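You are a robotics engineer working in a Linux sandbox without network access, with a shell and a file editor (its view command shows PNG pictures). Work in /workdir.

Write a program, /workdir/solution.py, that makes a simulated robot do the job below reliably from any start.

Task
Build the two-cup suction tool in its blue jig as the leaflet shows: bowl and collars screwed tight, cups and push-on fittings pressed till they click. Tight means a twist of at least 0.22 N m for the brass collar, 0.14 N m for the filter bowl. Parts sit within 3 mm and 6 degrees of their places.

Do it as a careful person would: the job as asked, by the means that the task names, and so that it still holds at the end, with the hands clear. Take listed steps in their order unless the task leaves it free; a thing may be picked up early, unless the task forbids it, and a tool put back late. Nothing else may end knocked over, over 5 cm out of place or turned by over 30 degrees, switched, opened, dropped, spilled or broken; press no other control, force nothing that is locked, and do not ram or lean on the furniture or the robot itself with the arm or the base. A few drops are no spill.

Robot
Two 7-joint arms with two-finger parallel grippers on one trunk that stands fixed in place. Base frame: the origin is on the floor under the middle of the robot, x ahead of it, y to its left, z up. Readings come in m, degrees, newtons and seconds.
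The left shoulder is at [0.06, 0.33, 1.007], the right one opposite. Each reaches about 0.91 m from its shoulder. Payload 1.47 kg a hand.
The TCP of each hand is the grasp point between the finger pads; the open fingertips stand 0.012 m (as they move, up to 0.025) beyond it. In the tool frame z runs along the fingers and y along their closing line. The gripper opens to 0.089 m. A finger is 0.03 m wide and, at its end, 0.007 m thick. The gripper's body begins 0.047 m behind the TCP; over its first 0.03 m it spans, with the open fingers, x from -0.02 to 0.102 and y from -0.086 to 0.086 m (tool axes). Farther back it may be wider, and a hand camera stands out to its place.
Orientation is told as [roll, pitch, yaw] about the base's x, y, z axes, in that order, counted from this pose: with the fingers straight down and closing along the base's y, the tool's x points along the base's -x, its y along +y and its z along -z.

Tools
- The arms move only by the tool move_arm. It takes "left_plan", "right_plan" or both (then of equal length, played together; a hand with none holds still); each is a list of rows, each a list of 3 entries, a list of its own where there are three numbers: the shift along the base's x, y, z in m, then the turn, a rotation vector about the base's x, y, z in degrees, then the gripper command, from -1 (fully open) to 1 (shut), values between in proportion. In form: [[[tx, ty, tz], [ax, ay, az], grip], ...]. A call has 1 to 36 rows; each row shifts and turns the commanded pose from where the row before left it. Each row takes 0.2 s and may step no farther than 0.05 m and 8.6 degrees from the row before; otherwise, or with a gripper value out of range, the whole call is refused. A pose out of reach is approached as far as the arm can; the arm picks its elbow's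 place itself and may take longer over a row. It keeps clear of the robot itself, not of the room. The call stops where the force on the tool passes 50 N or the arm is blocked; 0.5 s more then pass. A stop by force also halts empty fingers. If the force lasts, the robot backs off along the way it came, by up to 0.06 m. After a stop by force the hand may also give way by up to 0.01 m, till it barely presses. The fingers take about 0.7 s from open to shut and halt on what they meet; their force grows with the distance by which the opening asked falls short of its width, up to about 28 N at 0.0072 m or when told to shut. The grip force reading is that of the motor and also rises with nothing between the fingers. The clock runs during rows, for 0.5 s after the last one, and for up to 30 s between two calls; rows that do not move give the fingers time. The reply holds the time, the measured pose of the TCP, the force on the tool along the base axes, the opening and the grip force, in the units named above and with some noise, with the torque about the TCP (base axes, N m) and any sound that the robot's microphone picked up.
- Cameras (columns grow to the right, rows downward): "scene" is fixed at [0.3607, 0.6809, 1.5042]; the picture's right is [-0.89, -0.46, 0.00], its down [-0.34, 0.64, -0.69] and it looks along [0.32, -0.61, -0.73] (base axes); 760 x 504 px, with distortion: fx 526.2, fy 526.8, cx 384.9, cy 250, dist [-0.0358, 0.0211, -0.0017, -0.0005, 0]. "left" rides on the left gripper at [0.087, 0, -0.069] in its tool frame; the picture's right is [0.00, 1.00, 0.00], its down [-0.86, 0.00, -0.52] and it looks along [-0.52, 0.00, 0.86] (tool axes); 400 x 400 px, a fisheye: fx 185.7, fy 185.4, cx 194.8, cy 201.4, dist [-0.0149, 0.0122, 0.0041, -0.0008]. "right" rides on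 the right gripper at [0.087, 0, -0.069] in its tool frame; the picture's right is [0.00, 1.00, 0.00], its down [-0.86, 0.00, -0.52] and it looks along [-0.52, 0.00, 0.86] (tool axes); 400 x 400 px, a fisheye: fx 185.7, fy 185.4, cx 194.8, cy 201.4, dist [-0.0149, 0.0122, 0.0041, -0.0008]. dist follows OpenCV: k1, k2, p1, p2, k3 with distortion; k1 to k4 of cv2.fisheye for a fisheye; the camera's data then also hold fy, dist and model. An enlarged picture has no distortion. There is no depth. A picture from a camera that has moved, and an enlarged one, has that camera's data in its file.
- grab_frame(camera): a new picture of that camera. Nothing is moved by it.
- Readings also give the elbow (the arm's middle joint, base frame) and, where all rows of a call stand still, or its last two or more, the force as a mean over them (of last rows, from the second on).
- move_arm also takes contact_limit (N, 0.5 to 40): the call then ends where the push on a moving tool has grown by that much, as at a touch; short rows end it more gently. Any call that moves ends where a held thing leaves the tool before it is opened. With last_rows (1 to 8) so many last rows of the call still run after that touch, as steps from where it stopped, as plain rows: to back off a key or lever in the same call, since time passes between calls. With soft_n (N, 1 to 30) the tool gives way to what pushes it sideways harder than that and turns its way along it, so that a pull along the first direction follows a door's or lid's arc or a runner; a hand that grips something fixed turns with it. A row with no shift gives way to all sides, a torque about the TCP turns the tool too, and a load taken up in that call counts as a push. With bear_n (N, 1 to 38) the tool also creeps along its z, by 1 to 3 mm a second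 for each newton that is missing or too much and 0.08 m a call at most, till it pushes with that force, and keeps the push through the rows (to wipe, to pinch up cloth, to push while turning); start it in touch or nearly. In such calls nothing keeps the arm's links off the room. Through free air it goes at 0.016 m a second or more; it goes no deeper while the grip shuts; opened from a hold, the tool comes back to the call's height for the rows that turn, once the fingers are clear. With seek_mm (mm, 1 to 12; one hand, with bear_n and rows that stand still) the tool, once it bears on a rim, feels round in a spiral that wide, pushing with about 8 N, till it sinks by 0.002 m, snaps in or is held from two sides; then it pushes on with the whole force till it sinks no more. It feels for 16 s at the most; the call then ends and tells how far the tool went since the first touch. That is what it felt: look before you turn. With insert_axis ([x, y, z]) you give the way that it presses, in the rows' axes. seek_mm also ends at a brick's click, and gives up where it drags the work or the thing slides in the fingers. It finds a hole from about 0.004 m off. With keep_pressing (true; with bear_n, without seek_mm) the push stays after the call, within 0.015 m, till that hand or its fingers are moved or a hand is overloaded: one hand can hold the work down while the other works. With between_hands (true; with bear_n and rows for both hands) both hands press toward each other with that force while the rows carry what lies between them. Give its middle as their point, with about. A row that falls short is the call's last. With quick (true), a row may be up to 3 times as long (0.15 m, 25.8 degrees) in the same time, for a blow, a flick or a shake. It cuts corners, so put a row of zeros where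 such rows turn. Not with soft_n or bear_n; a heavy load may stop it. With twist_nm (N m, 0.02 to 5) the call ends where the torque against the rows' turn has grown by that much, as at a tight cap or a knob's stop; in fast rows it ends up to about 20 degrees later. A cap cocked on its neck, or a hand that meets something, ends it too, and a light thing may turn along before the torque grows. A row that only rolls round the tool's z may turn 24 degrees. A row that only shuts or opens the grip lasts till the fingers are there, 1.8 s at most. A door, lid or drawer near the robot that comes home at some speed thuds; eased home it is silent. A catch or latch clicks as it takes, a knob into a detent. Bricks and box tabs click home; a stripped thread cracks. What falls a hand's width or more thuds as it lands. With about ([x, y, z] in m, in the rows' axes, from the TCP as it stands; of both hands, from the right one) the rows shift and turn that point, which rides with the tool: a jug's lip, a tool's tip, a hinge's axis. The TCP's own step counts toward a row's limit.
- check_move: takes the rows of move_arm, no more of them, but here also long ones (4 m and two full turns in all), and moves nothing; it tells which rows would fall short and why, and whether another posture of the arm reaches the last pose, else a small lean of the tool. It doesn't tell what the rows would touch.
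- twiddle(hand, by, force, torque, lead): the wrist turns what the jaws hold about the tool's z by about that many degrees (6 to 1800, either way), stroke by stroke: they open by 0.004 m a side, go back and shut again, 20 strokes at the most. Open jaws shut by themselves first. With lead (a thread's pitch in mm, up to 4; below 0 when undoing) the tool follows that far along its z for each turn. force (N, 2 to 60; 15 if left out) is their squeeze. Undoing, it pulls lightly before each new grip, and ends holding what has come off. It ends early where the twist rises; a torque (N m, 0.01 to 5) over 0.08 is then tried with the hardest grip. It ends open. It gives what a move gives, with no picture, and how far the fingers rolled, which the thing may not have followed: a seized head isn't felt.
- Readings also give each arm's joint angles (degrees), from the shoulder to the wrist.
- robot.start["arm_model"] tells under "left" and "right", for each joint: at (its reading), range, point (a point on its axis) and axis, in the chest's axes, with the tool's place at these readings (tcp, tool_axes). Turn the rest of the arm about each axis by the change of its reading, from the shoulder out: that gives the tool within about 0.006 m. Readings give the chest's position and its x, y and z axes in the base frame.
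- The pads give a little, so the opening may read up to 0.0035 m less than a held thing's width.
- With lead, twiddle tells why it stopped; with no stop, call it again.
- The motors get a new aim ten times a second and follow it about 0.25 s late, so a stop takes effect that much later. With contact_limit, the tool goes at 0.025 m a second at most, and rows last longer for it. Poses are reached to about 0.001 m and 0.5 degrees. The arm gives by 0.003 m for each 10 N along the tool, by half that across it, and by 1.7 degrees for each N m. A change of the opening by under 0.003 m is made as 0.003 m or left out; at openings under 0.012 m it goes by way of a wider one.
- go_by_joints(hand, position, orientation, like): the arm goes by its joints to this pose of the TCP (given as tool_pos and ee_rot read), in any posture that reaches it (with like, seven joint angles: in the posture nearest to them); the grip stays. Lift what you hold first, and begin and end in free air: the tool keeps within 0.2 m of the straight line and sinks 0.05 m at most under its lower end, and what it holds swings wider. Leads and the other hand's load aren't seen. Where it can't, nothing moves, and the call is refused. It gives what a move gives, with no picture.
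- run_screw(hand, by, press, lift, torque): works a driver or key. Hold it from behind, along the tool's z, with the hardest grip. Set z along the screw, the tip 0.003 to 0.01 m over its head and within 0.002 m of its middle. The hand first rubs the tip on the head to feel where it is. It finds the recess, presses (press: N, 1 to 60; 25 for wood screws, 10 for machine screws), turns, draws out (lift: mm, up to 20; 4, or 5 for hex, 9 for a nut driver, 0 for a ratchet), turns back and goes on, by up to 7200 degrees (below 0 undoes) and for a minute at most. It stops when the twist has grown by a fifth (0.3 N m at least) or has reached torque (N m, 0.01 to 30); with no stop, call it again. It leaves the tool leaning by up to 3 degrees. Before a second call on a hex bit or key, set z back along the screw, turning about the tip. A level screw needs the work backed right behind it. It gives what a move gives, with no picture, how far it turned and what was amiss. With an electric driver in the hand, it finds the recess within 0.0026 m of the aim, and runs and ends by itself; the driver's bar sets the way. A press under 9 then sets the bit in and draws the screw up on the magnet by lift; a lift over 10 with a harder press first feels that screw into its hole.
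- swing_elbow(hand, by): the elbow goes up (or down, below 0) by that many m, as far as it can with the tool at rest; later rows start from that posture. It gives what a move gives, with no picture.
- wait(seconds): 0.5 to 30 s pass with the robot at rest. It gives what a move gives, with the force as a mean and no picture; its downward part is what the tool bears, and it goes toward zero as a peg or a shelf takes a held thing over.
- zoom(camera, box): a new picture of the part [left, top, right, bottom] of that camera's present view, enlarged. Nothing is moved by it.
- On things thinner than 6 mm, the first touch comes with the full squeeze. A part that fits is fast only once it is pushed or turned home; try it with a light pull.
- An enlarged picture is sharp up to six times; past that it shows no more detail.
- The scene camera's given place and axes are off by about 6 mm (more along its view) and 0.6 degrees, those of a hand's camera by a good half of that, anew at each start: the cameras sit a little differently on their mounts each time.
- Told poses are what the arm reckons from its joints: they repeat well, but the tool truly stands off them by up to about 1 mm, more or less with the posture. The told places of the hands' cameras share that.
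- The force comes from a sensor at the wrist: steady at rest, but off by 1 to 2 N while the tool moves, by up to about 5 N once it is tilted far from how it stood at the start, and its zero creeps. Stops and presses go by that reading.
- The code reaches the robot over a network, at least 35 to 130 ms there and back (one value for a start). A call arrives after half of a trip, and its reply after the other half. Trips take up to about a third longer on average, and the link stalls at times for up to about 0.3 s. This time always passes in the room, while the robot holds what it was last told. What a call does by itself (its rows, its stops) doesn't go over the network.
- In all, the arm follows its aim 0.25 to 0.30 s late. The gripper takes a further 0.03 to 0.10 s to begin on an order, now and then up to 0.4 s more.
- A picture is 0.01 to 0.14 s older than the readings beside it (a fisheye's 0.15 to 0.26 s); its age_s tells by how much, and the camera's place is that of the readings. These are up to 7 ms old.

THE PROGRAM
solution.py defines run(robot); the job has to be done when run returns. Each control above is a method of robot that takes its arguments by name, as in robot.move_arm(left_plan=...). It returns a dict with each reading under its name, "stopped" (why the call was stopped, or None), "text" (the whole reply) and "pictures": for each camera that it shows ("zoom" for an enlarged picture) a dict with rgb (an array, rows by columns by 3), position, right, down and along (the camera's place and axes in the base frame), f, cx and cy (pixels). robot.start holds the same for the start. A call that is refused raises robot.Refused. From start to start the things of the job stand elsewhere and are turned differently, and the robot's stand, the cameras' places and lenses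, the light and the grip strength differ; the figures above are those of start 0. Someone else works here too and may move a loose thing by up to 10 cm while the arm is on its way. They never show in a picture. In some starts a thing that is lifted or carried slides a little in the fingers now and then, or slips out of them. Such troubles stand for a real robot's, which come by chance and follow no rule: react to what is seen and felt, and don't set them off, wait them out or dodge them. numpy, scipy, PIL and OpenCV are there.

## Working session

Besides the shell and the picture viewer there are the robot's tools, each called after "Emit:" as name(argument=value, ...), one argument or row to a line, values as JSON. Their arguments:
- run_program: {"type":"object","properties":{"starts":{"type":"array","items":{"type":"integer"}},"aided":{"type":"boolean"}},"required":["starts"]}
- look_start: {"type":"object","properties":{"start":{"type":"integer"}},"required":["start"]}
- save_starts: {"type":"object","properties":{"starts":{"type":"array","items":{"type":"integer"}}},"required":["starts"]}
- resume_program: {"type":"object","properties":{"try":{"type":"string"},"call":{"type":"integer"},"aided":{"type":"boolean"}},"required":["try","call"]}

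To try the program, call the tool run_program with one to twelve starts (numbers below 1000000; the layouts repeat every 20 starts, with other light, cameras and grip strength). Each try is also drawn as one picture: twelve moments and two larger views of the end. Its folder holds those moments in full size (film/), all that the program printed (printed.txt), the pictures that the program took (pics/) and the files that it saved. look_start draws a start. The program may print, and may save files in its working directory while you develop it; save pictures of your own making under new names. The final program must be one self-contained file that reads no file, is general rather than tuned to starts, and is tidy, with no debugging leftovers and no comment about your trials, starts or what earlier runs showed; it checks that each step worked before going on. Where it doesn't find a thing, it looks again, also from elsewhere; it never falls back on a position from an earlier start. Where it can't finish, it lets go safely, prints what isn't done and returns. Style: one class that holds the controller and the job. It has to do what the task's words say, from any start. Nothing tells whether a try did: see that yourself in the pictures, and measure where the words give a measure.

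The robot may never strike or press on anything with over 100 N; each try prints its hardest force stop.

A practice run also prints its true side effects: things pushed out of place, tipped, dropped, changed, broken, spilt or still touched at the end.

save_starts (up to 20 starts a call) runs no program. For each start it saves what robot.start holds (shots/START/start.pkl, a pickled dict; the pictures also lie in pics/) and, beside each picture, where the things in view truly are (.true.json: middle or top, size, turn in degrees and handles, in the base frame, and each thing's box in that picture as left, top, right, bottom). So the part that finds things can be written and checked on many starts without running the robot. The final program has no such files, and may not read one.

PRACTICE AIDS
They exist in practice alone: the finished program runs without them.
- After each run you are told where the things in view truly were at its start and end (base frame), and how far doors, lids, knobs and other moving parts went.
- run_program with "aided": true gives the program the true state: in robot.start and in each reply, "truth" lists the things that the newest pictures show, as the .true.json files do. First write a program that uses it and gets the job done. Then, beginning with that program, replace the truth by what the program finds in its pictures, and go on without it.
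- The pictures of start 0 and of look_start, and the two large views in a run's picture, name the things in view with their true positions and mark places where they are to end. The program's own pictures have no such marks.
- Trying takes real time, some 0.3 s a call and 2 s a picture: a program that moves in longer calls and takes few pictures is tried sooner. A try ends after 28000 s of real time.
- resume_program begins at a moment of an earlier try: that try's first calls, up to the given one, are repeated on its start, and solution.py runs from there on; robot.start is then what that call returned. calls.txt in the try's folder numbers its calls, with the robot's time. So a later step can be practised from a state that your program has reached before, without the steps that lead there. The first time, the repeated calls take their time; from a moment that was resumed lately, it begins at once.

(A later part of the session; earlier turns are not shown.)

Emit:
run_program(
  starts=[5,7,10,11,13,14,16,18,19],
  aided=true,
)

```text
start 5: the program ran to its end; ended at 1635 s after 1036 calls; force stops 0; side effects: suction cup is still touched; picture: runs/019_start5/film.png
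truly, at the start (base frame, m): guide bush middle [0.826, 0.32, 0.748], turned 10.0 degrees; stem spring middle [0.447, 0.238, 0.752], turned 0.0 degrees; stem sleeve middle [0.651, 0.425, 0.753], turned -67.0 degrees; guide bush middle [0.474, -0.18, 0.748], turned 83.0 degrees; stem spring middle [0.565, -0.003, 0.752], turned 62.0 degrees; stem sleeve middle [0.742, -0.369, 0.753], turned -83.0 degrees; filter element middle [0.551, 0.392, 0.755], turned -24.0 degrees; brass collar middle [0.506, 0.251, 0.746], turned -6.0 degrees; bellows cup middle [0.499, 0.165, 0.752], turned -179.0 degrees; brass collar middle [0.553, -0.225, 0.746], turned 122.0 degrees; bellows cup middle [0.662, -0.214, 0.752], turned -172.0 degrees; filter bowl middle [0.521, -0.089, 0.757], turned -66.0 degrees; vacuum sensor middle [0.58, 0.119, 0.752], turned -155.0 degrees; vacuum ejector middle [0.582, 0.059, 0.753], turned -111.0 degrees; bronze silencer middle [0.554, -0.316, 0.749], turned -51.0 degrees; tool bar middle [0.68, 0.04, 0.825], turned -90.0 degrees
truly, at the end (base frame, m): guide bush middle [0.68, 0.165, 0.814], turned -5.0 degrees; stem spring middle [0.68, 0.165, 0.834], turned -4.0 degrees; stem sleeve middle [0.68, 0.165, 0.859], turned -67.0 degrees; guide bush middle [0.679, -0.084, 0.814], turned 87.0 degrees; stem spring middle [0.68, -0.085, 0.834], turned 100.0 degrees; stem sleeve middle [0.68, -0.085, 0.859], turned -78.0 degrees; filter element middle [0.68, 0.1, 0.83], turned -28.0 degrees; brass collar middle [0.68, 0.165, 0.878], turned -19.0 degrees; bellows cup middle [0.6, 0.15, 0.752], turned -129.0 degrees; brass collar middle [0.68, -0.085, 0.878], turned 114.0 degrees; bellows cup middle [0.358, -0.389, 1.063], turned 172.0 degrees; filter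 bowl middle [0.68, 0.1, 0.83], turned 82.0 degrees; vacuum sensor middle [0.68, 0.04, 0.824], turned -34.0 degrees; vacuum ejector middle [0.68, -0.02, 0.824], turned 90.0 degrees; bronze silencer middle [0.68, -0.02, 0.846], turned 74.0 degrees; tool bar middle [0.68, 0.04, 0.825], turned -90.0 degrees
FAILED 1036 RuntimeError('the fingers did not close on the cup')

start 7: the program ran to its end; ended at 201 s after 129 calls; force stops 0; side effects: none; picture: runs/019_start7/film.png
truly, at the start (base frame, m): guide bush middle [0.504, -0.08, 0.748], turned 132.0 degrees; stem spring middle [0.471, 0.135, 0.752], turned 125.0 degrees; stem sleeve middle [0.564, 0.382, 0.753], turned 99.0 degrees; guide bush middle [0.477, 0.046, 0.748], turned -50.0 degrees; stem spring middle [0.804, -0.041, 0.752], turned -174.0 degrees; stem sleeve middle [0.616, -0.128, 0.753], turned 56.0 degrees; filter element middle [0.602, 0.248, 0.755], turned -137.0 degrees; brass collar middle [0.787, 0.228, 0.746], turned -177.0 degrees; bellows cup middle [0.763, 0.315, 0.752], turned 113.0 degrees; brass collar middle [0.535, -0.267, 0.746], turned 134.0 degrees; bellows cup middle [0.72, -0.31, 0.752], turned 130.0 degrees; filter bowl middle [0.661, 0.382, 0.757], turned -18.0 degrees; vacuum sensor middle [0.482, 0.319, 0.752], turned 79.0 degrees; vacuum ejector middle [0.555, 0.119, 0.753], turned -137.0 degrees; bronze silencer middle [0.686, 0.279, 0.749], turned -109.0 degrees; tool bar middle [0.68, 0.09, 0.825], turned -90.0 degrees
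truly, at the end (base frame, m): guide bush middle [0.504, -0.08, 0.748], turned 132.0 degrees; stem spring middle [0.471, 0.135, 0.752], turned 125.0 degrees; stem sleeve middle [0.564, 0.382, 0.753], turned 99.0 degrees; guide bush middle [0.477, 0.046, 0.748], turned -50.0 degrees; stem spring middle [0.804, -0.041, 0.752], turned -174.0 degrees; stem sleeve middle [0.616, -0.128, 0.753], turned 56.0 degrees; filter element middle [0.68, 0.15, 0.83], turned -122.0 degrees; brass collar middle [0.787, 0.228, 0.746], turned -177.0 degrees; bellows cup middle [0.763, 0.315, 0.752], turned 113.0 degrees; brass collar middle [0.535, -0.267, 0.746], turned 134.0 degrees; bellows cup middle [0.72, -0.31, 0.752], turned 130.0 degrees; filter bowl middle [0.487, -0.164, 0.762], turned 55.0 degrees; vacuum sensor middle [0.482, 0.319, 0.752], turned 79.0 degrees; vacuum ejector middle [0.555, 0.119, 0.753], turned -137.0 degrees; bronze silencer middle [0.686, 0.279, 0.749], turned -109.0 degrees; tool bar middle [0.68, 0.09, 0.825], turned -90.0 degrees
FAILED 129 RuntimeError('the right arm has no clear way')

start 10: the program ran to its end; ended at 920 s after 526 calls; force stops 0; side effects: none; picture: runs/019_start10/film.png
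truly, at the start (base frame, m): guide bush middle [0.477, 0.441, 0.748], turned 143.0 degrees; stem spring middle [0.679, 0.522, 0.752], turned 108.0 degrees; stem sleeve middle [0.624, 0.292, 0.753], turned 35.0 degrees; guide bush middle [0.484, -0.317, 0.748], turned -96.0 degrees; stem spring middle [0.679, -0.17, 0.752], turned 167.0 degrees; stem sleeve middle [0.762, -0.096, 0.753], turned -65.0 degrees; filter element middle [0.449, 0.048, 0.755], turned 65.0 degrees; brass collar middle [0.547, 0.11, 0.746], turned -180.0 degrees; bellows cup middle [0.714, 0.323, 0.752], turned -81.0 degrees; brass collar middle [0.566, -0.167, 0.746], turned 27.0 degrees; bellows cup middle [0.676, -0.285, 0.752], turned 111.0 degrees; filter bowl middle [0.501, 0.262, 0.757], turned -5.0 degrees; vacuum sensor middle [0.577, -0.266, 0.752], turned 166.0 degrees; vacuum ejector middle [0.543, 0.34, 0.753], turned 159.0 degrees; bronze silencer middle [0.515, -0.254, 0.749], turned -18.0 degrees; tool bar middle [0.68, 0.09, 0.825], turned -90.0 degrees
truly, at the end (base frame, m): guide bush middle [0.477, 0.441, 0.748], turned 143.0 degrees; stem spring middle [0.679, 0.522, 0.752], turned 108.0 degrees; stem sleeve middle [0.624, 0.292, 0.753], turned 35.0 degrees; guide bush middle [0.484, -0.317, 0.748], turned -96.0 degrees; stem spring middle [0.679, -0.17, 0.752], turned 167.0 degrees; stem sleeve middle [0.762, -0.096, 0.753], turned -65.0 degrees; filter element middle [0.68, 0.15, 0.83], turned 66.0 degrees; brass collar middle [0.547, 0.11, 0.746], turned -180.0 degrees; bellows cup middle [0.714, 0.323, 0.752], turned -81.0 degrees; brass collar middle [0.566, -0.167, 0.746], turned 27.0 degrees; bellows cup middle [0.676, -0.285, 0.752], turned 111.0 degrees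; filter bowl middle [0.617, -0.031, 0.761], turned 61.0 degrees; vacuum sensor middle [0.577, -0.266, 0.752], turned 166.0 degrees; vacuum ejector middle [0.543, 0.34, 0.753], turned 159.0 degrees; bronze silencer middle [0.515, -0.254, 0.749], turned -18.0 degrees; tool bar middle [0.68, 0.09, 0.825], turned -90.0 degrees
FAILED 526 RuntimeError('no loose bowl is to be seen')

start 11: the program ran to its end; ended at 493 s after 303 calls; force stops 0; side effects: suction ejector is still touched; picture: runs/019_start11/film.png
truly, at the start (base frame, m): guide bush middle [0.589, 0.539, 0.748], turned -170.0 degrees; stem spring middle [0.537, 0.358, 0.752], turned -35.0 degrees; stem sleeve middle [0.608, 0.437, 0.753], turned -6.0 degrees; guide bush middle [0.565, -0.137, 0.748], turned 80.0 degrees; stem spring middle [0.467, -0.051, 0.752], turned -164.0 degrees; stem sleeve middle [0.734, -0.236, 0.753], turned -164.0 degrees; filter element middle [0.5, 0.115, 0.755], turned -11.0 degrees; brass collar middle [0.513, 0.498, 0.746], turned -88.0 degrees; bellows cup middle [0.783, 0.418, 0.752], turned 105.0 degrees; brass collar middle [0.489, 0.059, 0.746], turned 105.0 degrees; bellows cup middle [0.733, -0.079, 0.752], turned 131.0 degrees; filter bowl middle [0.549, -0.079, 0.757], turned 25.0 degrees; vacuum sensor middle [0.799, 0.191, 0.752], turned -57.0 degrees; vacuum ejector middle [0.607, -0.188, 0.753], turned 98.0 degrees; bronze silencer middle [0.595, 0.094, 0.749], turned 21.0 degrees
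truly, at the end (base frame, m): guide bush middle [0.589, 0.539, 0.748], turned -170.0 degrees; stem spring middle [0.537, 0.358, 0.752], turned -35.0 degrees; stem sleeve middle [0.608, 0.437, 0.753], turned -6.0 degrees; guide bush middle [0.565, -0.137, 0.748], turned 80.0 degrees; stem spring middle [0.467, -0.051, 0.752], turned -164.0 degrees; stem sleeve middle [0.734, -0.236, 0.753], turned -164.0 degrees; filter element middle [0.68, 0.2, 0.83], turned -12.0 degrees; brass collar middle [0.513, 0.498, 0.746], turned -88.0 degrees; bellows cup middle [0.783, 0.418, 0.752], turned 105.0 degrees; brass collar middle [0.489, 0.059, 0.746], turned 105.0 degrees; bellows cup middle [0.733, -0.079, 0.752], turned 131.0 degrees; filter bowl middle [0.68, 0.2, 0.83], turned -49.0 degrees; vacuum sensor middle [0.68, 0.14, 0.824], turned 71.0 degrees; vacuum ejector middle [0.607, -0.188, 0.823], turned 6.0 degrees; bronze silencer middle [0.595, 0.094, 0.749], turned 21.0 degrees; tool bar middle [0.68, 0.14, 0.825], turned -90.0 degrees
FAILED 303 RuntimeError('the right arm has no clear way')

start 13: the program ran to its end; ended at 649 s after 396 calls; force stops 0; side effects: none; picture: runs/019_start13/film.png
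truly, at the start (base frame, m): guide bush middle [0.798, 0.011, 0.748], turned -144.0 degrees; stem spring middle [0.476, 0.1, 0.752], turned -116.0 degrees; stem sleeve middle [0.725, 0.376, 0.753], turned -129.0 degrees; guide bush middle [0.477, -0.044, 0.748], turned -131.0 degrees; stem spring middle [0.514, -0.137, 0.752], turned 178.0 degrees; stem sleeve middle [0.666, -0.222, 0.753], turned 61.0 degrees; filter element middle [0.591, 0.186, 0.755], turned 153.0 degrees; brass collar middle [0.572, 0.266, 0.746], turned 5.0 degrees; bellows cup middle [0.496, 0.251, 0.752], turned -74.0 degrees; brass collar middle [0.497, -0.333, 0.746], turned 42.0 degrees; bellows cup middle [0.702, -0.294, 0.752], turned 167.0 degrees; filter bowl middle [0.556, -0.005, 0.757], turned -26.0 degrees; vacuum sensor middle [0.589, -0.254, 0.752], turned -126.0 degrees; vacuum ejector middle [0.597, 0.07, 0.753], turned -51.0 degrees; bronze silencer middle [0.642, -0.398, 0.749], turned -41.0 degrees
truly, at the end (base frame, m): guide bush middle [0.798, 0.011, 0.748], turned -144.0 degrees; stem spring middle [0.476, 0.1, 0.752], turned -116.0 degrees; stem sleeve middle [0.725, 0.376, 0.753], turned -129.0 degrees; guide bush middle [0.477, -0.044, 0.748], turned -131.0 degrees; stem spring middle [0.514, -0.137, 0.752], turned 178.0 degrees; stem sleeve middle [0.666, -0.222, 0.753], turned 61.0 degrees; filter element middle [0.68, 0.1, 0.83], turned -100.0 degrees; brass collar middle [0.572, 0.266, 0.746], turned 5.0 degrees; bellows cup middle [0.496, 0.251, 0.752], turned -74.0 degrees; brass collar middle [0.497, -0.333, 0.746], turned 42.0 degrees; bellows cup middle [0.702, -0.294, 0.752], turned 167.0 degrees; filter bowl middle [0.68, 0.1, 0.83], turned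 64.0 degrees; vacuum sensor middle [0.448, -0.328, 0.752], turned -123.0 degrees; vacuum ejector middle [0.597, 0.07, 0.753], turned -51.0 degrees; bronze silencer middle [0.642, -0.398, 0.749], turned -41.0 degrees; tool bar middle [0.68, 0.04, 0.825], turned -90.0 degrees
FAILED 396 RuntimeError('the sensor keeps getting away')

start 14: the program ran to its end; ended at 344 s after 215 calls; force stops 0; side effects: none; picture: runs/019_start14/film.png
truly, at the start (base frame, m): guide bush middle [0.719, 0.01, 0.748], turned 2.0 degrees; stem spring middle [0.505, 0.309, 0.752], turned -87.0 degrees; stem sleeve middle [0.42, 0.267, 0.753], turned 137.0 degrees; guide bush middle [0.75, -0.151, 0.748], turned -4.0 degrees; stem spring middle [0.722, -0.102, 0.752], turned 175.0 degrees; stem sleeve middle [0.555, 0.035, 0.753], turned 67.0 degrees; filter element middle [0.48, 0.092, 0.755], turned 169.0 degrees; brass collar middle [0.524, 0.212, 0.746], turned -81.0 degrees; bellows cup middle [0.624, 0.494, 0.752], turned 110.0 degrees; brass collar middle [0.551, -0.12, 0.746], turned -87.0 degrees; bellows cup middle [0.762, -0.243, 0.752], turned -173.0 degrees; filter bowl middle [0.455, 0.013, 0.757], turned -162.0 degrees; vacuum sensor middle [0.736, 0.226, 0.752], turned 65.0 degrees; vacuum ejector middle [0.563, 0.306, 0.753], turned 60.0 degrees; bronze silencer middle [0.52, -0.03, 0.749], turned -90.0 degrees; tool bar middle [0.63, 0.09, 0.825], turned -90.0 degrees
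truly, at the end (base frame, m): guide bush middle [0.719, 0.01, 0.748], turned 2.0 degrees; stem spring middle [0.505, 0.309, 0.752], turned -87.0 degrees; stem sleeve middle [0.42, 0.267, 0.753], turned 137.0 degrees; guide bush middle [0.75, -0.151, 0.748], turned -4.0 degrees; stem spring middle [0.722, -0.102, 0.752], turned 175.0 degrees; stem sleeve middle [0.555, 0.035, 0.753], turned 67.0 degrees; filter element middle [0.63, 0.151, 0.83], turned 168.0 degrees; brass collar middle [0.524, 0.212, 0.746], turned -81.0 degrees; bellows cup middle [0.624, 0.494, 0.752], turned 110.0 degrees; brass collar middle [0.551, -0.12, 0.746], turned -87.0 degrees; bellows cup middle [0.762, -0.243, 0.752], turned -173.0 degrees; filter bowl middle [0.63, 0.15, 0.83], turned 23.0 degrees; vacuum sensor middle [0.437, -0.135, 0.758], turned -31.0 degrees; vacuum ejector middle [0.563, 0.306, 0.753], turned 60.0 degrees; bronze silencer middle [0.52, -0.03, 0.749], turned -90.0 degrees; tool bar middle [0.63, 0.09, 0.825], turned -90.0 degrees
FAILED 215 RuntimeError('the right arm has no clear way')

start 16: the program ran to its end; ended at 619 s after 409 calls; force stops 0; side effects: none; picture: runs/019_start16/film.png
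truly, at the start (base frame, m): guide bush middle [0.541, 0.078, 0.748], turned -157.0 degrees; stem spring middle [0.438, 0.378, 0.752], turned 176.0 degrees; stem sleeve middle [0.578, 0.494, 0.753], turned 51.0 degrees; guide bush middle [0.443, -0.248, 0.748], turned 62.0 degrees; stem spring middle [0.586, -0.196, 0.752], turned 28.0 degrees; stem sleeve middle [0.547, -0.147, 0.753], turned -93.0 degrees; filter element middle [0.458, -0.125, 0.755], turned 156.0 degrees; brass collar middle [0.488, 0.447, 0.746], turned 117.0 degrees; bellows cup middle [0.73, 0.396, 0.752], turned 159.0 degrees; brass collar middle [0.743, -0.098, 0.746], turned -68.0 degrees; bellows cup middle [0.746, -0.01, 0.752], turned 0.0 degrees; filter bowl middle [0.627, 0.35, 0.757], turned 90.0 degrees; vacuum sensor middle [0.744, 0.105, 0.752], turned 100.0 degrees; vacuum ejector middle [0.464, 0.041, 0.753], turned -174.0 degrees; bronze silencer middle [0.771, -0.201, 0.749], turned -18.0 degrees; tool bar middle [0.63, 0.09, 0.825], turned -90.0 degrees
truly, at the end (base frame, m): guide bush middle [0.541, 0.078, 0.748], turned -157.0 degrees; stem spring middle [0.438, 0.378, 0.752], turned 176.0 degrees; stem sleeve middle [0.578, 0.494, 0.753], turned 51.0 degrees; guide bush middle [0.443, -0.248, 0.748], turned 62.0 degrees; stem spring middle [0.586, -0.196, 0.752], turned 28.0 degrees; stem sleeve middle [0.547, -0.147, 0.753], turned -93.0 degrees; filter element middle [0.629, 0.15, 0.83], turned 155.0 degrees; brass collar middle [0.488, 0.447, 0.746], turned 117.0 degrees; bellows cup middle [0.73, 0.396, 0.752], turned 159.0 degrees; brass collar middle [0.743, -0.098, 0.746], turned -68.0 degrees; bellows cup middle [0.746, -0.01, 0.752], turned 0.0 degrees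; filter bowl middle [0.629, 0.15, 0.83], turned -112.0 degrees; vacuum sensor middle [0.629, 0.09, 0.824], turned -74.0 degrees; vacuum ejector middle [0.435, -0.003, 0.757], turned 140.0 degrees; bronze silencer middle [0.771, -0.201, 0.749], turned -18.0 degrees; tool bar middle [0.629, 0.09, 0.825], turned -90.0 degrees
FAILED 409 RuntimeError('the ejector keeps getting away')

start 18: the program ran to its end; ended at 848 s after 668 calls; force stops 0; side effects: none; picture: runs/019_start18/film.png
truly, at the start (base frame, m): guide bush middle [0.59, 0.465, 0.748], turned -17.0 degrees; stem spring middle [0.6, 0.102, 0.752], turned -71.0 degrees; stem sleeve middle [0.502, 0.476, 0.753], turned -62.0 degrees; guide bush middle [0.506, 0.08, 0.748], turned -164.0 degrees; stem spring middle [0.577, -0.034, 0.752], turned 86.0 degrees; stem sleeve middle [0.768, 0.083, 0.753], turned 161.0 degrees; filter element middle [0.514, -0.065, 0.755], turned 97.0 degrees; brass collar middle [0.69, 0.328, 0.746], turned 78.0 degrees; bellows cup middle [0.56, 0.279, 0.752], turned -117.0 degrees; brass collar middle [0.778, -0.021, 0.746], turned -14.0 degrees; bellows cup middle [0.591, -0.221, 0.752], turned -109.0 degrees; filter bowl middle [0.53, 0.359, 0.757], turned 106.0 degrees; vacuum sensor middle [0.627, 0.389, 0.752], turned 178.0 degrees; vacuum ejector middle [0.602, -0.088, 0.753], turned 103.0 degrees; bronze silencer middle [0.542, 0.141, 0.749], turned 12.0 degrees; tool bar middle [0.68, 0.09, 0.825], turned -90.0 degrees
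truly, at the end (base frame, m): guide bush middle [0.59, 0.465, 0.748], turned -17.0 degrees; stem spring middle [0.6, 0.102, 0.752], turned -71.0 degrees; stem sleeve middle [0.502, 0.476, 0.753], turned -62.0 degrees; guide bush middle [0.506, 0.08, 0.748], turned -164.0 degrees; stem spring middle [0.577, -0.034, 0.752], turned 86.0 degrees; stem sleeve middle [0.768, 0.083, 0.753], turned 161.0 degrees; filter element middle [0.68, 0.15, 0.83], turned 97.0 degrees; brass collar middle [0.69, 0.328, 0.746], turned 78.0 degrees; bellows cup middle [0.56, 0.279, 0.752], turned -117.0 degrees; brass collar middle [0.778, -0.021, 0.746], turned -14.0 degrees; bellows cup middle [0.591, -0.221, 0.752], turned -109.0 degrees; filter bowl middle [0.68, 0.15, 0.83], turned -97.0 degrees; vacuum sensor middle [0.68, 0.09, 0.824], turned 45.0 degrees; vacuum ejector middle [0.68, 0.03, 0.824], turned -89.0 degrees; bronze silencer middle [0.68, 0.03, 0.848], turned 54.0 degrees; tool bar middle [0.68, 0.09, 0.825], turned -90.0 degrees
FAILED 668 RuntimeError('the silencer did not click')

start 19: the program ran to its end; ended at 139 s after 94 calls; force stops 0; side effects: none; picture: runs/019_start19/film.png
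truly, at the start (base frame, m): guide bush middle [0.574, 0.291, 0.748], turned -37.0 degrees; stem spring middle [0.714, 0.331, 0.752], turned -171.0 degrees; stem sleeve middle [0.508, 0.191, 0.753], turned -117.0 degrees; guide bush middle [0.523, 0.133, 0.748], turned -128.0 degrees; stem spring middle [0.696, -0.145, 0.752], turned -15.0 degrees; stem sleeve middle [0.646, -0.153, 0.753], turned 125.0 degrees; filter element middle [0.511, 0.385, 0.755], turned -177.0 degrees; brass collar middle [0.717, 0.464, 0.746], turned 80.0 degrees; bellows cup middle [0.568, 0.519, 0.752], turned 90.0 degrees; brass collar middle [0.491, -0.111, 0.746], turned -165.0 degrees; bellows cup middle [0.606, -0.295, 0.752], turned 157.0 degrees; filter bowl middle [0.747, 0.119, 0.757], turned -75.0 degrees; vacuum sensor middle [0.563, 0.052, 0.752], turned -124.0 degrees; vacuum ejector middle [0.617, -0.056, 0.753], turned 12.0 degrees; bronze silencer middle [0.771, -0.21, 0.749], turned 6.0 degrees
truly, at the end (base frame, m): guide bush middle [0.574, 0.291, 0.748], turned -37.0 degrees; stem spring middle [0.714, 0.331, 0.752], turned -171.0 degrees; stem sleeve middle [0.508, 0.191, 0.753], turned -117.0 degrees; guide bush middle [0.523, 0.133, 0.748], turned -128.0 degrees; stem spring middle [0.696, -0.145, 0.752], turned -15.0 degrees; stem sleeve middle [0.646, -0.153, 0.753], turned 125.0 degrees; filter element middle [0.681, 0.2, 0.83], turned -177.0 degrees; brass collar middle [0.717, 0.464, 0.746], turned 80.0 degrees; bellows cup middle [0.568, 0.519, 0.752], turned 90.0 degrees; brass collar middle [0.491, -0.111, 0.746], turned -165.0 degrees; bellows cup middle [0.606, -0.295, 0.752], turned 157.0 degrees; filter bowl middle [0.747, 0.119, 0.757],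 turned -75.0 degrees; vacuum sensor middle [0.563, 0.052, 0.752], turned -124.0 degrees; vacuum ejector middle [0.617, -0.056, 0.753], turned 12.0 degrees; bronze silencer middle [0.771, -0.21, 0.749], turned 6.0 degrees; tool bar middle [0.68, 0.14, 0.825], turned -90.0 degrees
FAILED 94 RuntimeError('no hand can take the bowl')
```

```bash
cd /workdir; for s in 5 7 10 11; do echo == $s; grep -E "TROUBLE|SLID|MISFIND|STOP|HEARD|line [0-9]+, in" runs/019_start$s/notes.txt | cut -c1-150 | head -34; done
```

```text
== 5
25 42 MISFIND 9 sleeve vacuum sensor [12.305 -2.376  0.   ] 0.553 0.215
369 550 HEARD ['heard: snap']
438 644 HEARD ['heard: snap']
517 744 HEARD ['heard: snap']
585 857 SLID 65 [ 3.2 -0.8  0.2] -1
619 908 SLID 68 [3.  0.8 0.2] 0
946 1498 TROUBLE the cup has left the fingers
956 1515 TROUBLE the fingers did not close on the cup
965 1527 TROUBLE the fingers did not close on the cup
977 1544 TROUBLE the cup has left the fingers
1015 1592 MISFIND 102 cup guide bush [-54.55   56.867 -47.   ] 0.306 0.054
1019 1603 MISFIND 103 cup bellows cup [ 5.706 -6.497 -1.   ] 0.357 0.123
1027 1620 TROUBLE the fingers did not close on the cup
1036 1634 TROUBLE the fingers did not close on the cup
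  File "solution.py", line 1755, in finish
  File "solution.py", line 1681, in build
  File "solution.py", line 1666, in carry_out
  File "solution.py", line 1737, in advance
  File "solution.py", line 1633, in advance
  File "solution.py", line 1321, in pick
  File "solution.py", line 1296, in clasp
== 7
129 201 TROUBLE the right arm has no clear way
129 201 TROUBLE the right arm has no clear way
129 201 TROUBLE the right arm has no clear way
129 201 TROUBLE the right arm has no clear way
129 201 TROUBLE the right arm has no clear way
129 201 TROUBLE the right arm has no clear way
  File "solution.py", line 1755, in finish
  File "solution.py", line 1681, in build
  File "solution.py", line 1666, in carry_out
  File "solution.py", line 1737, in advance
  File "solution.py", line 1633, in advance
  File "solution.py", line 1301, in pick
  File "solution.py", line 675, in travel
  File "solution.py", line 691, in park
  File "solution.py", line 682, in travel
== 10
120 181 STOP stopped in row 5 (left hand): the held thing left the tool; the commanded pose is now the measured one
120 183 TROUBLE the left arm was stopped on its way: stopped in row 5 (left hand): the held thing left the tool; the commanded pose is now the measure
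126 193 MISFIND 31 bowl filter bowl [-1.95   0.739 -3.5  ] 0.359 0.113
132 208 MISFIND 32 sleeve filter bowl [-10.656  -8.411  -9.   ] 0.458 0.345
137 220 MISFIND 33 bowl filter bowl [-2.478  0.5   -3.5  ] 0.648 0.396
143 235 MISFIND 34 sleeve filter bowl [-10.63   -8.326  -9.   ] 0.456 0.342
148 247 MISFIND 35 bowl filter bowl [-2.217 -0.862 -3.5  ] 0.65 0.404
154 262 MISFIND 36 sleeve filter bowl [-11.376  -2.526  -9.   ] 0.528 0.457
159 274 MISFIND 37 bowl filter bowl [-2.247  0.534 -3.5  ] 0.642 0.394
165 288 MISFIND 38 sleeve filter bowl [-9.223 -6.381 -9.   ] 0.464 0.351
170 301 MISFIND 39 bowl filter bowl [-2.134  0.47  -3.5  ] 0.639 0.39
176 315 MISFIND 40 sleeve filter bowl [-9.593 -6.55  -9.   ] 0.523 0.449
181 328 MISFIND 41 bowl filter bowl [-2.331  0.683 -3.5  ] 0.634 0.382
187 342 MISFIND 42 sleeve filter bowl [-9.71  -6.483 -9.   ] 0.492 0.395
192 354 MISFIND 43 bowl filter bowl [-2.288  0.643 -3.5  ] 0.669 0.425
198 369 MISFIND 44 sleeve filter bowl [-10.5    -7.227  -9.   ] 0.56 0.514
265 484 TROUBLE no loose bowl is to be seen
330 594 TROUBLE no loose bowl is to be seen
395 701 TROUBLE no loose bowl is to be seen
461 811 TROUBLE no loose bowl is to be seen
526 920 TROUBLE no loose bowl is to be seen
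  File "solution.py", line 1755, in finish
  File "solution.py", line 1681, in build
  File "solution.py", line 1666, in carry_out
  File "solution.py", line 1737, in advance
  File "solution.py", line 1623, in advance
  File "solution.py", line 1609, in hunt
== 11
101 150 MISFIND 28 sleeve guide bush [-8.651 26.801  4.   ] 0.373 0.235
289 464 HEARD ['heard: snap']
303 493 TROUBLE the right arm has no clear way
303 493 TROUBLE the right arm has no clear way
303 493 TROUBLE the right arm has no clear way
303 493 TROUBLE the right arm has no clear way
303 493 TROUBLE the right arm has no clear way
303 493 TROUBLE the right arm has no clear way
  File "solution.py", line 1755, in finish
  File "solution.py", line 1681, in build
  File "solution.py", line 1664, in carry_out
  File "solution.py", line 1656, in recover
  File "solution.py", line 1370, in put_down
  File "solution.py", line 682, in travel
```

```bash
cd /workdir; for s in 13 14 16 18; do echo == $s; grep -E "TROUBLE|SLID|MISFIND|STOP|HEARD|move" runs/019_start$s/notes.txt | cut -c1-150 | head -18; done
```

```text
== 13
65 96 move left filter [  0.59    0.187   0.775 240.      0.   ] [  0.68    0.101   0.85  240.      0.   ] 0.211
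72 108 move left filter [  0.503   0.172   0.775 285.      0.   ] [  0.68    0.101   0.85  285.      0.   ] 0.214
82 121 STOP stopped in row 9 (left hand): the held thing left the tool; the commanded pose is now the measured one
82 121 HEARD ['heard: thud']
82 123 TROUBLE the left arm was stopped on its way: stopped in row 9 (left hand): the held thing left the tool; the commanded pose is now the measured
85 128 move left filter [  0.552   0.206   0.769 278.964  55.   ] [  0.56    0.159   0.772 220.    -35.   ] 1.727
101 159 move left filter [  0.546   0.146   0.775 279.859   0.   ] [  0.68    0.101   0.85  285.     -0.   ] 0.226
137 200 move left bowl [  0.557  -0.004   0.766 153.931   0.   ] [ 0.56  -0.02   0.766 40.     0.   ] 6.492
153 228 move left bowl [  0.55   -0.03    0.77  220.319  45.   ] [  0.525   0.033   0.776 220.    -45.   ] 2.116
169 258 move left bowl [  0.516   0.025   0.789 264.474   0.   ] [  0.679   0.1     0.862 270.     -0.   ] 0.169
239 390 move right sensor [  0.583  -0.264   0.77  237.857  45.   ] [  0.557  -0.047   0.771 280.    -45.   ] 3.094
258 427 move left sensor [  0.561  -0.065   0.784 265.387  10.   ] [  0.679   0.04    0.85  195.     10.   ] 0.283
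271 449 STOP stopped in row 10 (left hand): the held thing left the tool; the commanded pose is now the measured one
271 449 HEARD ['heard: thud']
271 452 TROUBLE the left arm was stopped on its way: stopped in row 10 (left hand): the held thing left the tool; the commanded pose is now the measur
301 491 move right sensor [  0.459  -0.333   0.771 148.393 -35.   ] [  0.501   0.013   0.769 220.     55.   ] 2.708
308 503 move right sensor [  0.459  -0.334   0.771 146.808 -35.   ] [  0.501   0.013   0.769 220.     55.   ] 2.741
315 514 move right sensor [  0.46   -0.333   0.771 148.293 -35.   ] [  0.501   0.013   0.769 220.     55.   ] 2.705
== 14
66 92 move left filter [  0.479   0.09    0.775 270.      0.   ] [  0.629   0.15    0.85  270.      0.   ] 0.115
94 130 move left bowl [  0.441   0.008   0.77  197.121  45.   ] [  0.448   0.064   0.776 200.    -45.   ] 2.263
110 155 move left bowl [  0.437   0.06    0.789 259.885   0.   ] [  0.631   0.15    0.862 255.     -0.   ] 0.024
180 286 move left sensor [  0.737   0.225   0.77   62.588 -15.   ] [  0.438   0.045   0.77  160.    -15.   ] 7.263
196 312 move right sensor [  0.426   0.049   0.77  160.166  45.   ] [  0.454  -0.141   0.771 160.    -45.   ] 2.645
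215 344 move left sensor [  0.437  -0.135   0.782 249.939   0.   ] [  0.631   0.09    0.848 255.     -0.   ] 0.021
215 344 TROUBLE the right arm has no clear way
215 344 move left sensor [  0.437  -0.135   0.782 249.939   0.   ] [  0.631   0.09    0.848 255.     -0.   ] 0.021
215 344 TROUBLE the right arm has no clear way
215 344 move left sensor [  0.437  -0.135   0.782 249.939   0.   ] [  0.631   0.09    0.848 255.     -0.   ] 0.021
215 344 TROUBLE the right arm has no clear way
215 344 move left sensor [  0.437  -0.135   0.782 249.939   0.   ] [  0.631   0.09    0.848 255.     -0.   ] 0.021
215 344 TROUBLE the right arm has no clear way
215 344 move left sensor [  0.437  -0.135   0.782 249.939   0.   ] [  0.631   0.09    0.848 255.     -0.   ] 0.021
215 344 TROUBLE the right arm has no clear way
215 344 move left sensor [  0.437  -0.135   0.782 249.939   0.   ] [  0.631   0.09    0.848 255.     -0.   ] 0.021
215 344 TROUBLE the right arm has no clear way
    if not self.pick(move):
== 16
31 47 MISFIND 11 filter brass collar [-4.378  1.97   3.   ] 0.634 0.298
31 47 MISFIND 11 bush brass collar [13.853 -2.516  7.   ] 0.585 0.255
66 93 move left filter [  0.459  -0.124   0.775 255.      0.   ] [  0.631   0.151   0.85  255.      0.   ] 0.115
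106 144 move left bowl [ 0.627  0.362  0.77  90.664 45.   ] [  0.504  -0.057   0.776  60.    -45.   ] 1.792
122 174 move left bowl [  0.511  -0.047   0.788 269.686   0.   ] [  0.629   0.148   0.861 270.      0.   ] 0.004
192 308 move left sensor [ 0.742  0.121  0.767 99.812 60.   ] [  0.438  -0.076   0.772 100.    -30.   ] 2.287
208 334 move left sensor [  0.436  -0.062   0.781 250.304   0.   ] [  0.629   0.089   0.848 255.      0.   ] 0.023
257 385 HEARD ['heard: snap']
260 388 move right ejector [  0.451   0.041   0.769 186.061  45.   ] [  0.448  -0.081   0.77  220.    -45.   ] 3.058
266 400 MISFIND 42 ejector vacuum ejector [9.952 1.415 0.   ] 0.682 0.929
266 400 move right ejector [  0.469   0.042   0.77  186.039   0.   ] [  0.439   0.042   0.77  340.      0.   ] 6.429
282 426 move left ejector [  0.446   0.039   0.77  160.282 -35.   ] [  0.422   0.009   0.769 140.     55.   ] 2.28
301 466 move left ejector [  0.435  -0.002   0.77  140.209   0.   ] [ 0.629  0.028  0.838 90.041 -0.   ] 0.189
305 470 MISFIND 47 ejector vacuum ejector [-4.42   2.685 -4.   ] 0.941 1.538
305 470 move left ejector [  0.42    0.009   0.768 139.552  55.   ] [  0.447   0.034   0.771 140.    -35.   ] 1.633
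309 476 move left ejector [  0.435  -0.002   0.77  139.607   0.   ] [ 0.629  0.028  0.837 90.041  0.   ] 0.187
313 481 MISFIND 49 ejector vacuum ejector [-4.276  2.247 -4.   ] 0.939 1.533
313 481 move left ejector [  0.42    0.008   0.768 139.532  55.   ] [  0.447   0.034   0.771 140.    -35.   ] 1.633
== 18
66 98 move left filter [  0.513  -0.063   0.775 255.      0.   ] [  0.679   0.151   0.85  255.      0.   ] 0.113
94 136 move left bowl [  0.526   0.371   0.77  106.417  45.   ] [  0.484  -0.028   0.776  80.    -45.   ] 2.006
110 165 move left bowl [  0.487  -0.015   0.789 260.334   0.   ] [  0.68    0.149   0.861 255.     -0.   ] 0.03
180 298 move left sensor [  0.613   0.389   0.77  178.651  45.   ] [  0.5    -0.048   0.771 220.    -45.   ] 3.353
196 331 move left sensor [  0.486  -0.06    0.781 264.829   0.   ] [  0.68    0.09    0.848 270.      0.   ] 0.172
237 376 HEARD ['heard: snap']
240 379 move right ejector [  0.603  -0.092   0.772 283.252  10.   ] [  0.49   -0.019   0.772 320.     10.   ] 6.029
259 413 move left ejector [  0.476  -0.007   0.767 140.358  55.   ] [  0.489  -0.03    0.771 100.    -35.   ] 2.279
278 450 move left ejector [ 0.487 -0.014  0.773 99.673 10.   ] [ 0.679  0.03   0.84  90.153 10.   ] 0.387
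332 507 HEARD ['heard: snap']
335 510 move left silencer [  0.541   0.14    0.769 189.967  10.   ] [ 0.487 -0.06   0.769 20.    10.   ] 7.352
351 538 move left silencer [  0.47   -0.066   0.769 199.928  55.   ] [  0.505  -0.009   0.772 200.    -35.   ] 2.849
367 568 move left silencer [  0.486  -0.014   0.777 140.085  10.   ] [  0.679   0.03    0.869 135.     10.   ] 0.288
433 633 STOP stopped in row 1 (left hand): the arm was blocked; the commanded pose is now the measured one
438 639 TROUBLE the silencer did not click
478 674 STOP stopped in row 1 (left hand): the arm was blocked; the commanded pose is now the measured one
484 681 TROUBLE the silencer did not click
524 716 STOP stopped in row 1 (left hand): the arm was blocked; the commanded pose is now the measured one
```

```bash
cd /workdir; awk '$1>515' runs/019_start5/notes.txt | grep -v " turn " | cut -c1-140 | grep -v advance | head -90;  grep " turn " runs/019_start5/notes.txt | cut -c1-100 | sed -n '7,18p;28,48p'
```

```text
516 744 press -0.182 [-3.003 -1.494 24.983]
517 744 HEARD ['heard: snap']
517 745 press -0.982 [-4.502 -2.694 24.885]
520 748 move left bush [  0.82    0.319   0.771 180.     40.   ] [  0.672   0.167   0.837 165.     40.   ] 2.408
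533 772 load bush [-0.138 -0.04   0.241  0.     0.012  0.   ] 0.849
533 772 inhand 59 [ 0.2  0.3 -0.4] 0
533 772 bar 514 [ 1.625  0.594 -0.017  0.     0.     0.   ] 0.8
543 787 sink True -0.375 [ 0.302 -0.3    2.7  ]
547 791 move right bush [  0.472  -0.18    0.769 195.     10.   ] [  0.68   -0.084   0.835 195.     10.   ] 2.354
560 817 load bush [-0.471 -0.262  0.026  0.     0.279  0.   ] 0.527
560 817 inhand 62 [ 0.6 -0.1 -0.3] 0
560 817 bar 245 [-2.107 -0.322  0.092  0.     0.     0.   ] 0.873
566 826 sink False 42.688 [ 0.   0.3 -0.3]
570 831 sink True -1.612 [0.  0.4 0.2]
574 835 move right spring [ 0.564 -0.002  0.771 90.    10.   ] [  0.678  -0.084   0.853 135.     10.   ] 1.997
585 857 load spring [-2.746  0.851 -0.033  0.     0.247  0.   ] 0.371
585 857 SLID 65 [ 3.2 -0.8  0.2] -1
585 857 bar 505 [0.414 0.327 0.121 0.    0.    0.   ] 0.897
594 868 sink False 59.662 [ 0.1  0.3 -0.1]
597 871 sink False 59.262 [-0.8    0.997 -0.4  ]
601 877 sink True -2.238 [-2.999  1.202  0.9  ]
605 881 move left spring [  0.445   0.239   0.771 165.     10.   ] [  0.677   0.166   0.853 165.     10.   ] 1.861
619 908 load spring [-1.884 -0.825 -0.021  0.    -0.038  0.   ] 0.262
619 908 SLID 68 [3.  0.8 0.2] 0
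619 908 bar 241 [ 1.2   -1.002  0.01   0.     0.     0.   ] 0.888
627 917 sink False 61.106 [-0.6    1.701  0.701]
630 921 sink False 60.906 [ 0.1 -0.1  0.2]
633 924 sink False 60.806 [-0.1 -0.  -0. ]
636 927 sink False 60.806 [-0.4  0.3 -0. ]
643 935 sink False 72.406 [-0.3  0.2  0.3]
646 939 sink False 72.306 [-0.2  0.4  0.2]
649 942 sink False 72.206 [ 0.2  0.2 -0. ]
652 946 sink False 72.206 [ 0.2  0.1 -0.1]
658 953 sink False 71.306 [ 0.1  0.4 -0.1]
662 958 sink False 45.806 [-1.901  3.604  0.302]
665 962 sink False 20.506 [-2.8    3.303  0.702]
669 967 sink True -1.594 [0.3   0.302 0.102]
673 971 move left sleeve [  0.65    0.424   0.773 180.     10.   ] [  0.678   0.165   0.879 180.     10.   ] 0.448
684 987 load sleeve [-0.865 -0.085  0.681  0.    -2.596  0.   ] 0.621
684 987 inhand 71 [ 1.4  0.7 -0.4] -3
684 987 bar 265 [ 0.7   -0.164 -0.028  0.     0.     0.   ] 0.864
693 998 sink False 24.511 [ 0.1 -0.1 -0.1]
697 1004 sink True -0.889 [-0.3  0.4  2.8]
701 1007 move right sleeve [  0.74   -0.369   0.773 180.     10.   ] [  0.68   -0.085   0.879 180.     10.   ] 0.449
714 1030 load sleeve [-1.034  0.001  0.928  0.    -1.615  0.   ] 0.818
714 1030 inhand 74 [ 1.6  0.2 -0.6] -2
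714 1030 bar 258 [-1.248  0.082  0.154  0.     0.     0.   ] 0.922
723 1040 sink False 37.9 [0.  0.3 0.5]
726 1043 sink False 37.9 [-0.2  0.4  0.5]
729 1046 sink False 37.9 [-0.1  0.4  0.3]
732 1049 sink False 37.5 [-0.2  0.3  0.4]
740 1058 sink False 49.2 [-0.1  0.4  0.3]
744 1063 sink False 47.1 [-0.1  0.1  0.1]
748 1067 sink False 47.8 [-0.3  0.1  0.3]
751 1072 sink False 23.4 [-2.298 -0.1    1.502]
755 1078 sink False -0.7 [-2.3  0.1  0.3]
759 1081 move right collar [  0.55   -0.226   0.768 195.     10.   ] [  0.679  -0.085   0.909 195.     10.   ] 0.161
770 1097 load collar [ 1.506 -0.091 -0.198  0.     1.033  0.   ] 0.664
770 1097 inhand 77 [-0.3 -0.1  0.6] -1
770 1097 bar 302 [ 0.539 -0.152  0.04   0.     0.     0.   ] 0.94
780 1109 sink True 0.431 [-0.902  1.597  3.698]
788 1120 bar 604 [-0.02   0.254 -0.13   0.     0.     0.   ] 0.788
846 1277 move left collar [  0.505   0.252   0.768 165.     10.   ] [  0.678   0.165   0.909 165.     10.   ] 0.16
860 1300 load collar [-0.306 -0.427  0.094  0.     0.214  0.   ] 0.578
860 1300 inhand 82 [-0.5  0.1  0.5] -1
860 1300 bar 267 [ 0.886 -0.168 -0.013  0.     0.     0.   ] 0.873
870 1312 sink True -0.147 [-0.3  0.2  3.8]
878 1323 bar 721 [-0.339 -0.761  0.144  0.     0.     0.   ] 0.766
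932 1475 move right cup [  0.661  -0.214   0.768 195.     10.   ] [  0.68   -0.086   0.914 195.     10.   ] 0.086
946 1498 TROUBLE the cup has left the fingers
946 1498 move left cup [  0.498   0.165   0.768 165.     10.   ] [  0.679   0.164   0.914 165.     10.   ] 0.09
956 1515 TROUBLE the fingers did not close on the cup
957 1517 move left cup [  0.498   0.165   0.768 165.     10.   ] [  0.679   0.164   0.914 165.     10.   ] 0.09
965 1527 TROUBLE the fingers did not close on the cup
966 1528 move left cup [  0.498   0.165   0.768 165.     10.   ] [  0.679   0.164   0.914 165.     10.   ] 0.09
977 1544 TROUBLE the cup has left the fingers
1015 1592 MISFIND 102 cup guide bush [-54.55   56.867 -47.   ] 0.306 0.054
1015 1592 move left cup [  0.626   0.223   0.767 258.795 -15.   ] [  0.532  -0.006   0.767 200.    -15.   ] 7.073
1019 1603 MISFIND 103 cup bellows cup [ 5.706 -6.497 -1.   ] 0.357 0.123
1019 1603 move left cup [  0.606   0.146   0.77  150.     20.   ] [  0.678   0.165   0.915 150.     20.   ] 0.367
1027 1620 TROUBLE the fingers did not close on the cup
1028 1622 move left cup [  0.6     0.152   0.77  150.     20.   ] [  0.678   0.165   0.915 150.     20.   ] 0.363
1036 1634 TROUBLE the fingers did not close on the cup
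1036 1634 Traceback (most recent call last):
  File "solution.py", line 1755, in finish
    try: b.build()
         ~~~~~~~^^
  File "solution.py", line 1681, in build
    self.carry_out(sites)
    ~~~~~~~~~~~~~~^^^^^^^
278 420 turn 19.901 88.999 0.034 [ 3.329 -1.555  2.201] True
282 433 turn 78.2 6.699 -0.15 [-0.202  0.229 -0.1  ] False
283 434 turn 76.8 5.299 0.13 [-0.301  0.024 -0.1  ] True
284 435 turn 74.9 3.399 0.181 [-0.7   -0.283 -0.1  ] True
285 436 turn 72.9 1.399 0.181 [-0.599 -0.09  -0.499] True
286 436 turn 70.9 0.0 0.19 [-0.399 -0.197 -0.399] True
287 437 turn 69.0 0.0 0.211 [-0.599 -0.104 -0.199] True
793 1130 turn 215.8 2105.7 0.042 [0.932 3.63  3.005] True
794 1135 turn 71.699 1961.599 0.034 [3.437 1.478 1.101] True
795 1136 turn 40.199 1930.099 0.042 [2.317 1.131 1.999] True
800 1152 turn 216.0 1785.799 0.029 [-0.67  -0.668  3.699] True
801 1156 turn 72.099 1641.898 0.031 [ 3.043 -2.623  2.601] True
823 1226 turn 39.8 648.898 0.032 [ 0.113 -0.765  2.901] True
828 1242 turn 215.998 504.496 0.033 [-1.471  1.432  2.903] True
829 1246 turn 72.1 360.598 0.034 [-0.956  1.477  2.298] True
830 1248 turn 40.1 328.598 0.003 [-1.483  1.332  1.702] True
835 1264 turn 215.7 184.398 0.033 [-0.467  0.629  3.5  ] True
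836 1268 turn 113.2 81.898 -0.166 [0.899 0.643 0.4  ] False
837 1269 turn 111.6 80.298 0.204 [ 1.18  -0.271 -0.   ] True
838 1270 turn 109.8 78.498 0.204 [ 1.159 -0.685 -0.5  ] True
839 1271 turn 107.4 76.098 0.044 [ 1.33  -0.604 -0.302] True
840 1272 turn 105.3 73.998 0.085 [ 1.204 -0.719 -0.101] True
841 1272 turn 103.7 72.398 0.255 [ 1.083 -0.63  -0.301] True
842 1273 turn 101.9 70.599 0.283 [-1.539 -1.342  0.198] True
843 1274 turn 99.8 68.498 0.354 [ 0.433 -1.355 -0.202] True
883 1334 turn 185.8 2105.7 0.041 [-1.664  2.574  2.001] True
884 1338 turn 42.0 1961.9 0.041 [0.347 3.765 0.9  ] True
885 1340 turn 9.8 1929.7 0.031 [1.455 2.621 0.   ] True
890 1356 turn 185.899 1785.199 0.019 [ 0.642 -2.724  2.601] True
891 1360 turn 42.1 1641.4 0.038 [-2.866 -1.347  2.301] True
892 1362 turn 10.2 1609.5 -0.003 [-0.056 -0.683  0.7  ] True
897 1378 turn 185.4 1465.099 0.016 [0.134 1.173 2.001] True
898 1382 turn 41.5 1321.199 0.006 [-0.059  0.663  0.401] True
```

```bash
cd /workdir; awk '$1>366 && $1<440' runs/019_start18/notes.txt | cut -c1-120 | head -60; awk '$1>490 && $1<520' runs/019_start5/notes.txt | cut -c1-120
```

```text
367 568 advance silencer 11
367 568 move left silencer [  0.486  -0.014   0.777 140.085  10.   ] [  0.679   0.03    0.869 135.     10.   ] 0.288
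378 583 load silencer [-1.048  0.082  0.134  0.    -0.257  0.   ] 0.739
378 583 inhand 56 [ 0.1 -0.1 -0.7] 1
378 583 bar 454 [-0.213 -0.091 -0.015  0.     0.     0.   ] 0.925
388 594 sink True -0.01 [-1.2  0.9  3.5]
392 597 advance silencer 10
396 600 bar 855 [ 0.053  0.199 -0.052  0.     0.     0.   ] 0.895
400 607 touch 0.618 [-0.1  0.2  0.8]
401 608 press 0.618 [-0.5  0.1  3. ]
402 608 press 0.518 [-0.9    0.4    4.101]
403 609 press 0.518 [-0.301  0.6    6.101]
404 610 press 0.518 [-1.301  0.5    7.401]
405 611 press 0.418 [-1.301  0.301  9.402]
406 612 press 0.318 [-0.901 -0.1   10.401]
407 613 press 0.218 [-0.901 -0.5   11.301]
408 613 press 0.318 [-1.401  0.    13.101]
409 614 press 0.318 [-0.802 -0.4   14.201]
410 615 press 0.318 [-1.302  0.    15.302]
411 616 press 0.318 [-2.101  0.5   17.502]
412 617 press 0.218 [-3.101  0.8   18.702]
413 618 press 0.218 [-2.002  0.9   19.603]
414 618 press 0.218 [-2.502  1.2   20.703]
415 619 press 0.218 [-1.803  0.301 21.504]
416 620 press 0.218 [-2.203  0.401 22.804]
417 621 press 0.118 [-3.003  0.701 23.804]
418 622 press 0.118 [-1.703  0.701 24.405]
419 622 press 0.118 [-2.203  0.701 25.605]
420 623 press 0.118 [-2.803  1.201 26.805]
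421 624 press 0.218 [-1.504  1.101 27.405]
422 625 press 0.218 [-2.504  0.201 28.606]
423 626 press 0.218 [-1.504  0.501 29.006]
424 626 press 0.218 [-1.804  0.701 30.306]
425 627 press 0.218 [-2.404  0.901 31.706]
426 628 press 0.118 [-3.104  1.301 32.606]
427 629 press 0.218 [-2.305  1.501 33.507]
428 630 press 0.118 [-2.605  1.701 34.608]
429 631 press 0.218 [-2.106  0.901 35.708]
430 631 press 0.118 [-2.606  1.001 36.808]
431 632 press 0.118 [-1.806  0.901 37.709]
432 633 press 0.118 [-2.106  1.301 39.109]
433 633 STOP stopped in row 1 (left hand): the arm was blocked; the commanded pose is now the measured one
433 634 press 1.218 [-1.106  0.202  4.11 ]
434 635 press 1.218 [-1.406  0.502  4.31 ]
435 636 press 1.118 [-1.407  0.602  6.21 ]
436 637 press 1.018 [-1.707  0.202  7.311]
438 639 TROUBLE the silencer did not click
438 639 advance silencer 10
493 721 bar 884 [ 0.203  0.007 -0.051  0.     0.     0.   ] 0.886
497 728 touch 0.218 [-0.099  0.107  0.502]
498 729 press 0.218 [0.501 0.008 2.1  ]
499 730 press 0.118 [-0.199  0.207  3.801]
500 731 press 0.118 [-0.9   -0.593  5.798]
501 732 press 0.018 [-0.6   -0.693  6.898]
502 732 press -0.082 [-0.3   -0.393  8.596]
503 733 press -0.282 [-0.1    0.206  9.497]
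504 734 press -0.182 [-0.301  0.107 11.593]
505 735 press -0.182 [-0.501 -0.293 12.893]
506 736 press -0.182 [-1.501 -0.793 15.093]
507 737 press -0.182 [-2.301 -1.093 16.393]
508 738 press -0.182 [-3.001 -1.493 17.493]
509 738 press -0.182 [-3.601 -1.993 18.793]
510 739 press -0.182 [-1.601 -1.093 18.189]
511 740 press -0.182 [-1.502 -0.494 18.888]
512 741 press -0.182 [-2.402 -0.694 20.988]
513 742 press -0.182 [-2.902 -1.094 22.088]
514 743 press -0.182 [-2.202 -0.994 22.886]
515 744 press -0.182 [-2.302 -1.494 23.886]
516 744 press -0.182 [-3.003 -1.494 24.983]
517 744 HEARD ['heard: snap']
517 745 press -0.982 [-4.502 -2.694 24.885]
```

```bash
cd /workdir; for s in 5 11 16 18; do echo == $s; grep -B2 HEARD runs/019_start$s/notes.txt | grep -v "^--" | grep press | awk 'NR%2==0' | cut -c1-100; grep touch runs/019_start$s/notes.txt; done; grep -n -B1 -A3 "blocked" runs/019_start18/notes.txt | cut -c1-100 | sed -n '7,30p'; grep -rn "bear_n" dev/e1[0-9].py dev/e[5-9].py | cut -c1-220 | head
```

```text
== 5
368 550 press 0.118 [-0.592  0.397 20.498]
437 644 press -0.456 [-1.007 -0.503 19.483]
516 744 press -0.182 [-3.003 -1.494 24.983]
355 538 touch 0.818 [0.002 0.2   1.1  ]
421 630 touch 0.244 [-0.301  0.3    0.698]
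497 728 touch 0.218 [-0.099  0.107  0.502]
== 11
288 464 press -0.059 [-1.602 -0.295 22.397]
274 452 touch 0.341 [-0.199 -0.096  0.703]
== 16
256 385 press -0.259 [-3.203  1.6   25.797]
238 371 touch 0.141 [ 0.099 -0.2    0.7  ]
== 18
236 376 press 0.141 [-2.302 -0.101 15.103]
331 507 press 0.144 [-1.304  0.602 23.498]
229 370 touch 0.341 [0.199 0.099 0.901]
312 491 touch 0.344 [-0.101  0.202  0.3  ]
400 607 touch 0.618 [-0.1  0.2  0.8]
446 648 touch 0.718 [-0.196 -0.199  1.499]
492 690 touch 0.818 [0.497 0.096 0.599]
538 732 touch 0.518 [0.095 0.198 0.6  ]
584 774 touch 0.618 [ 0.497 -0.001  1.201]
630 815 touch 0.518 [0.  0.1 1. ]
182-477 674 press -0.082 [-2.61   0.806 39.311]
183:478 674 STOP stopped in row 1 (left hand): the arm was blocked; the commanded pose is now the me
184-478 675 press 0.718 [-0.31  -0.094  3.911]
185-479 676 press 0.718 [-0.511  0.107  4.912]
186-480 677 press 0.618 [-0.212  0.407  6.612]
--
223-523 716 press -0.182 [-2.71   0.999 39.517]
224:524 716 STOP stopped in row 1 (left hand): the arm was blocked; the commanded pose is now the me
225-524 717 press 0.718 [ 0.29  -0.001  3.217]
226-525 718 press 0.718 [-0.011 -0.001  4.619]
227-526 719 press 0.418 [0.289 0.299 6.12 ]
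--
264-569 757 press 0.018 [-3.118  1.503 39.213]
265:570 757 STOP stopped in row 1 (left hand): the arm was blocked; the commanded pose is now the me
266-570 759 press 0.718 [-0.021  0.303  3.314]
267-571 760 press 0.618 [-0.02   0.204  4.415]
268-572 760 press 0.518 [-0.121 -0.095  6.416]
--
305-615 799 press -0.082 [-1.018  0.904 38.818]
306:616 799 STOP stopped in row 1 (left hand): the arm was blocked; the commanded pose is now the me
307-616 800 press 1.118 [-1.317 -0.397  4.716]
308-617 801 press 1.218 [-1.419  0.204  4.518]
309-618 802 press 1.018 [-1.519  0.603  5.418]
--
dev/e7.py:27:            b.call('move_arm',left_plan=STILL(1,6),bear_n=f); brief(b,h,f'bear {f}'); print('   bottom z',b.pose(h)[0][2]-off); tr(name,xy)
dev/e8.py:8:        b.call('move_arm',left_plan=STILL(1,6),bear_n=f,soft_n=1); brief(b,h,f'bear {f}'); print('   bottom z',b.pose(h)[0][2]-off)
dev/e9.py:25:        b.call('move_arm',left_plan=STILL(1,6),bear_n=f,soft_n=1); brief(b,h,f'bear {f}'); print('   bottom z',b.pose(h)[0][2]-off)
```

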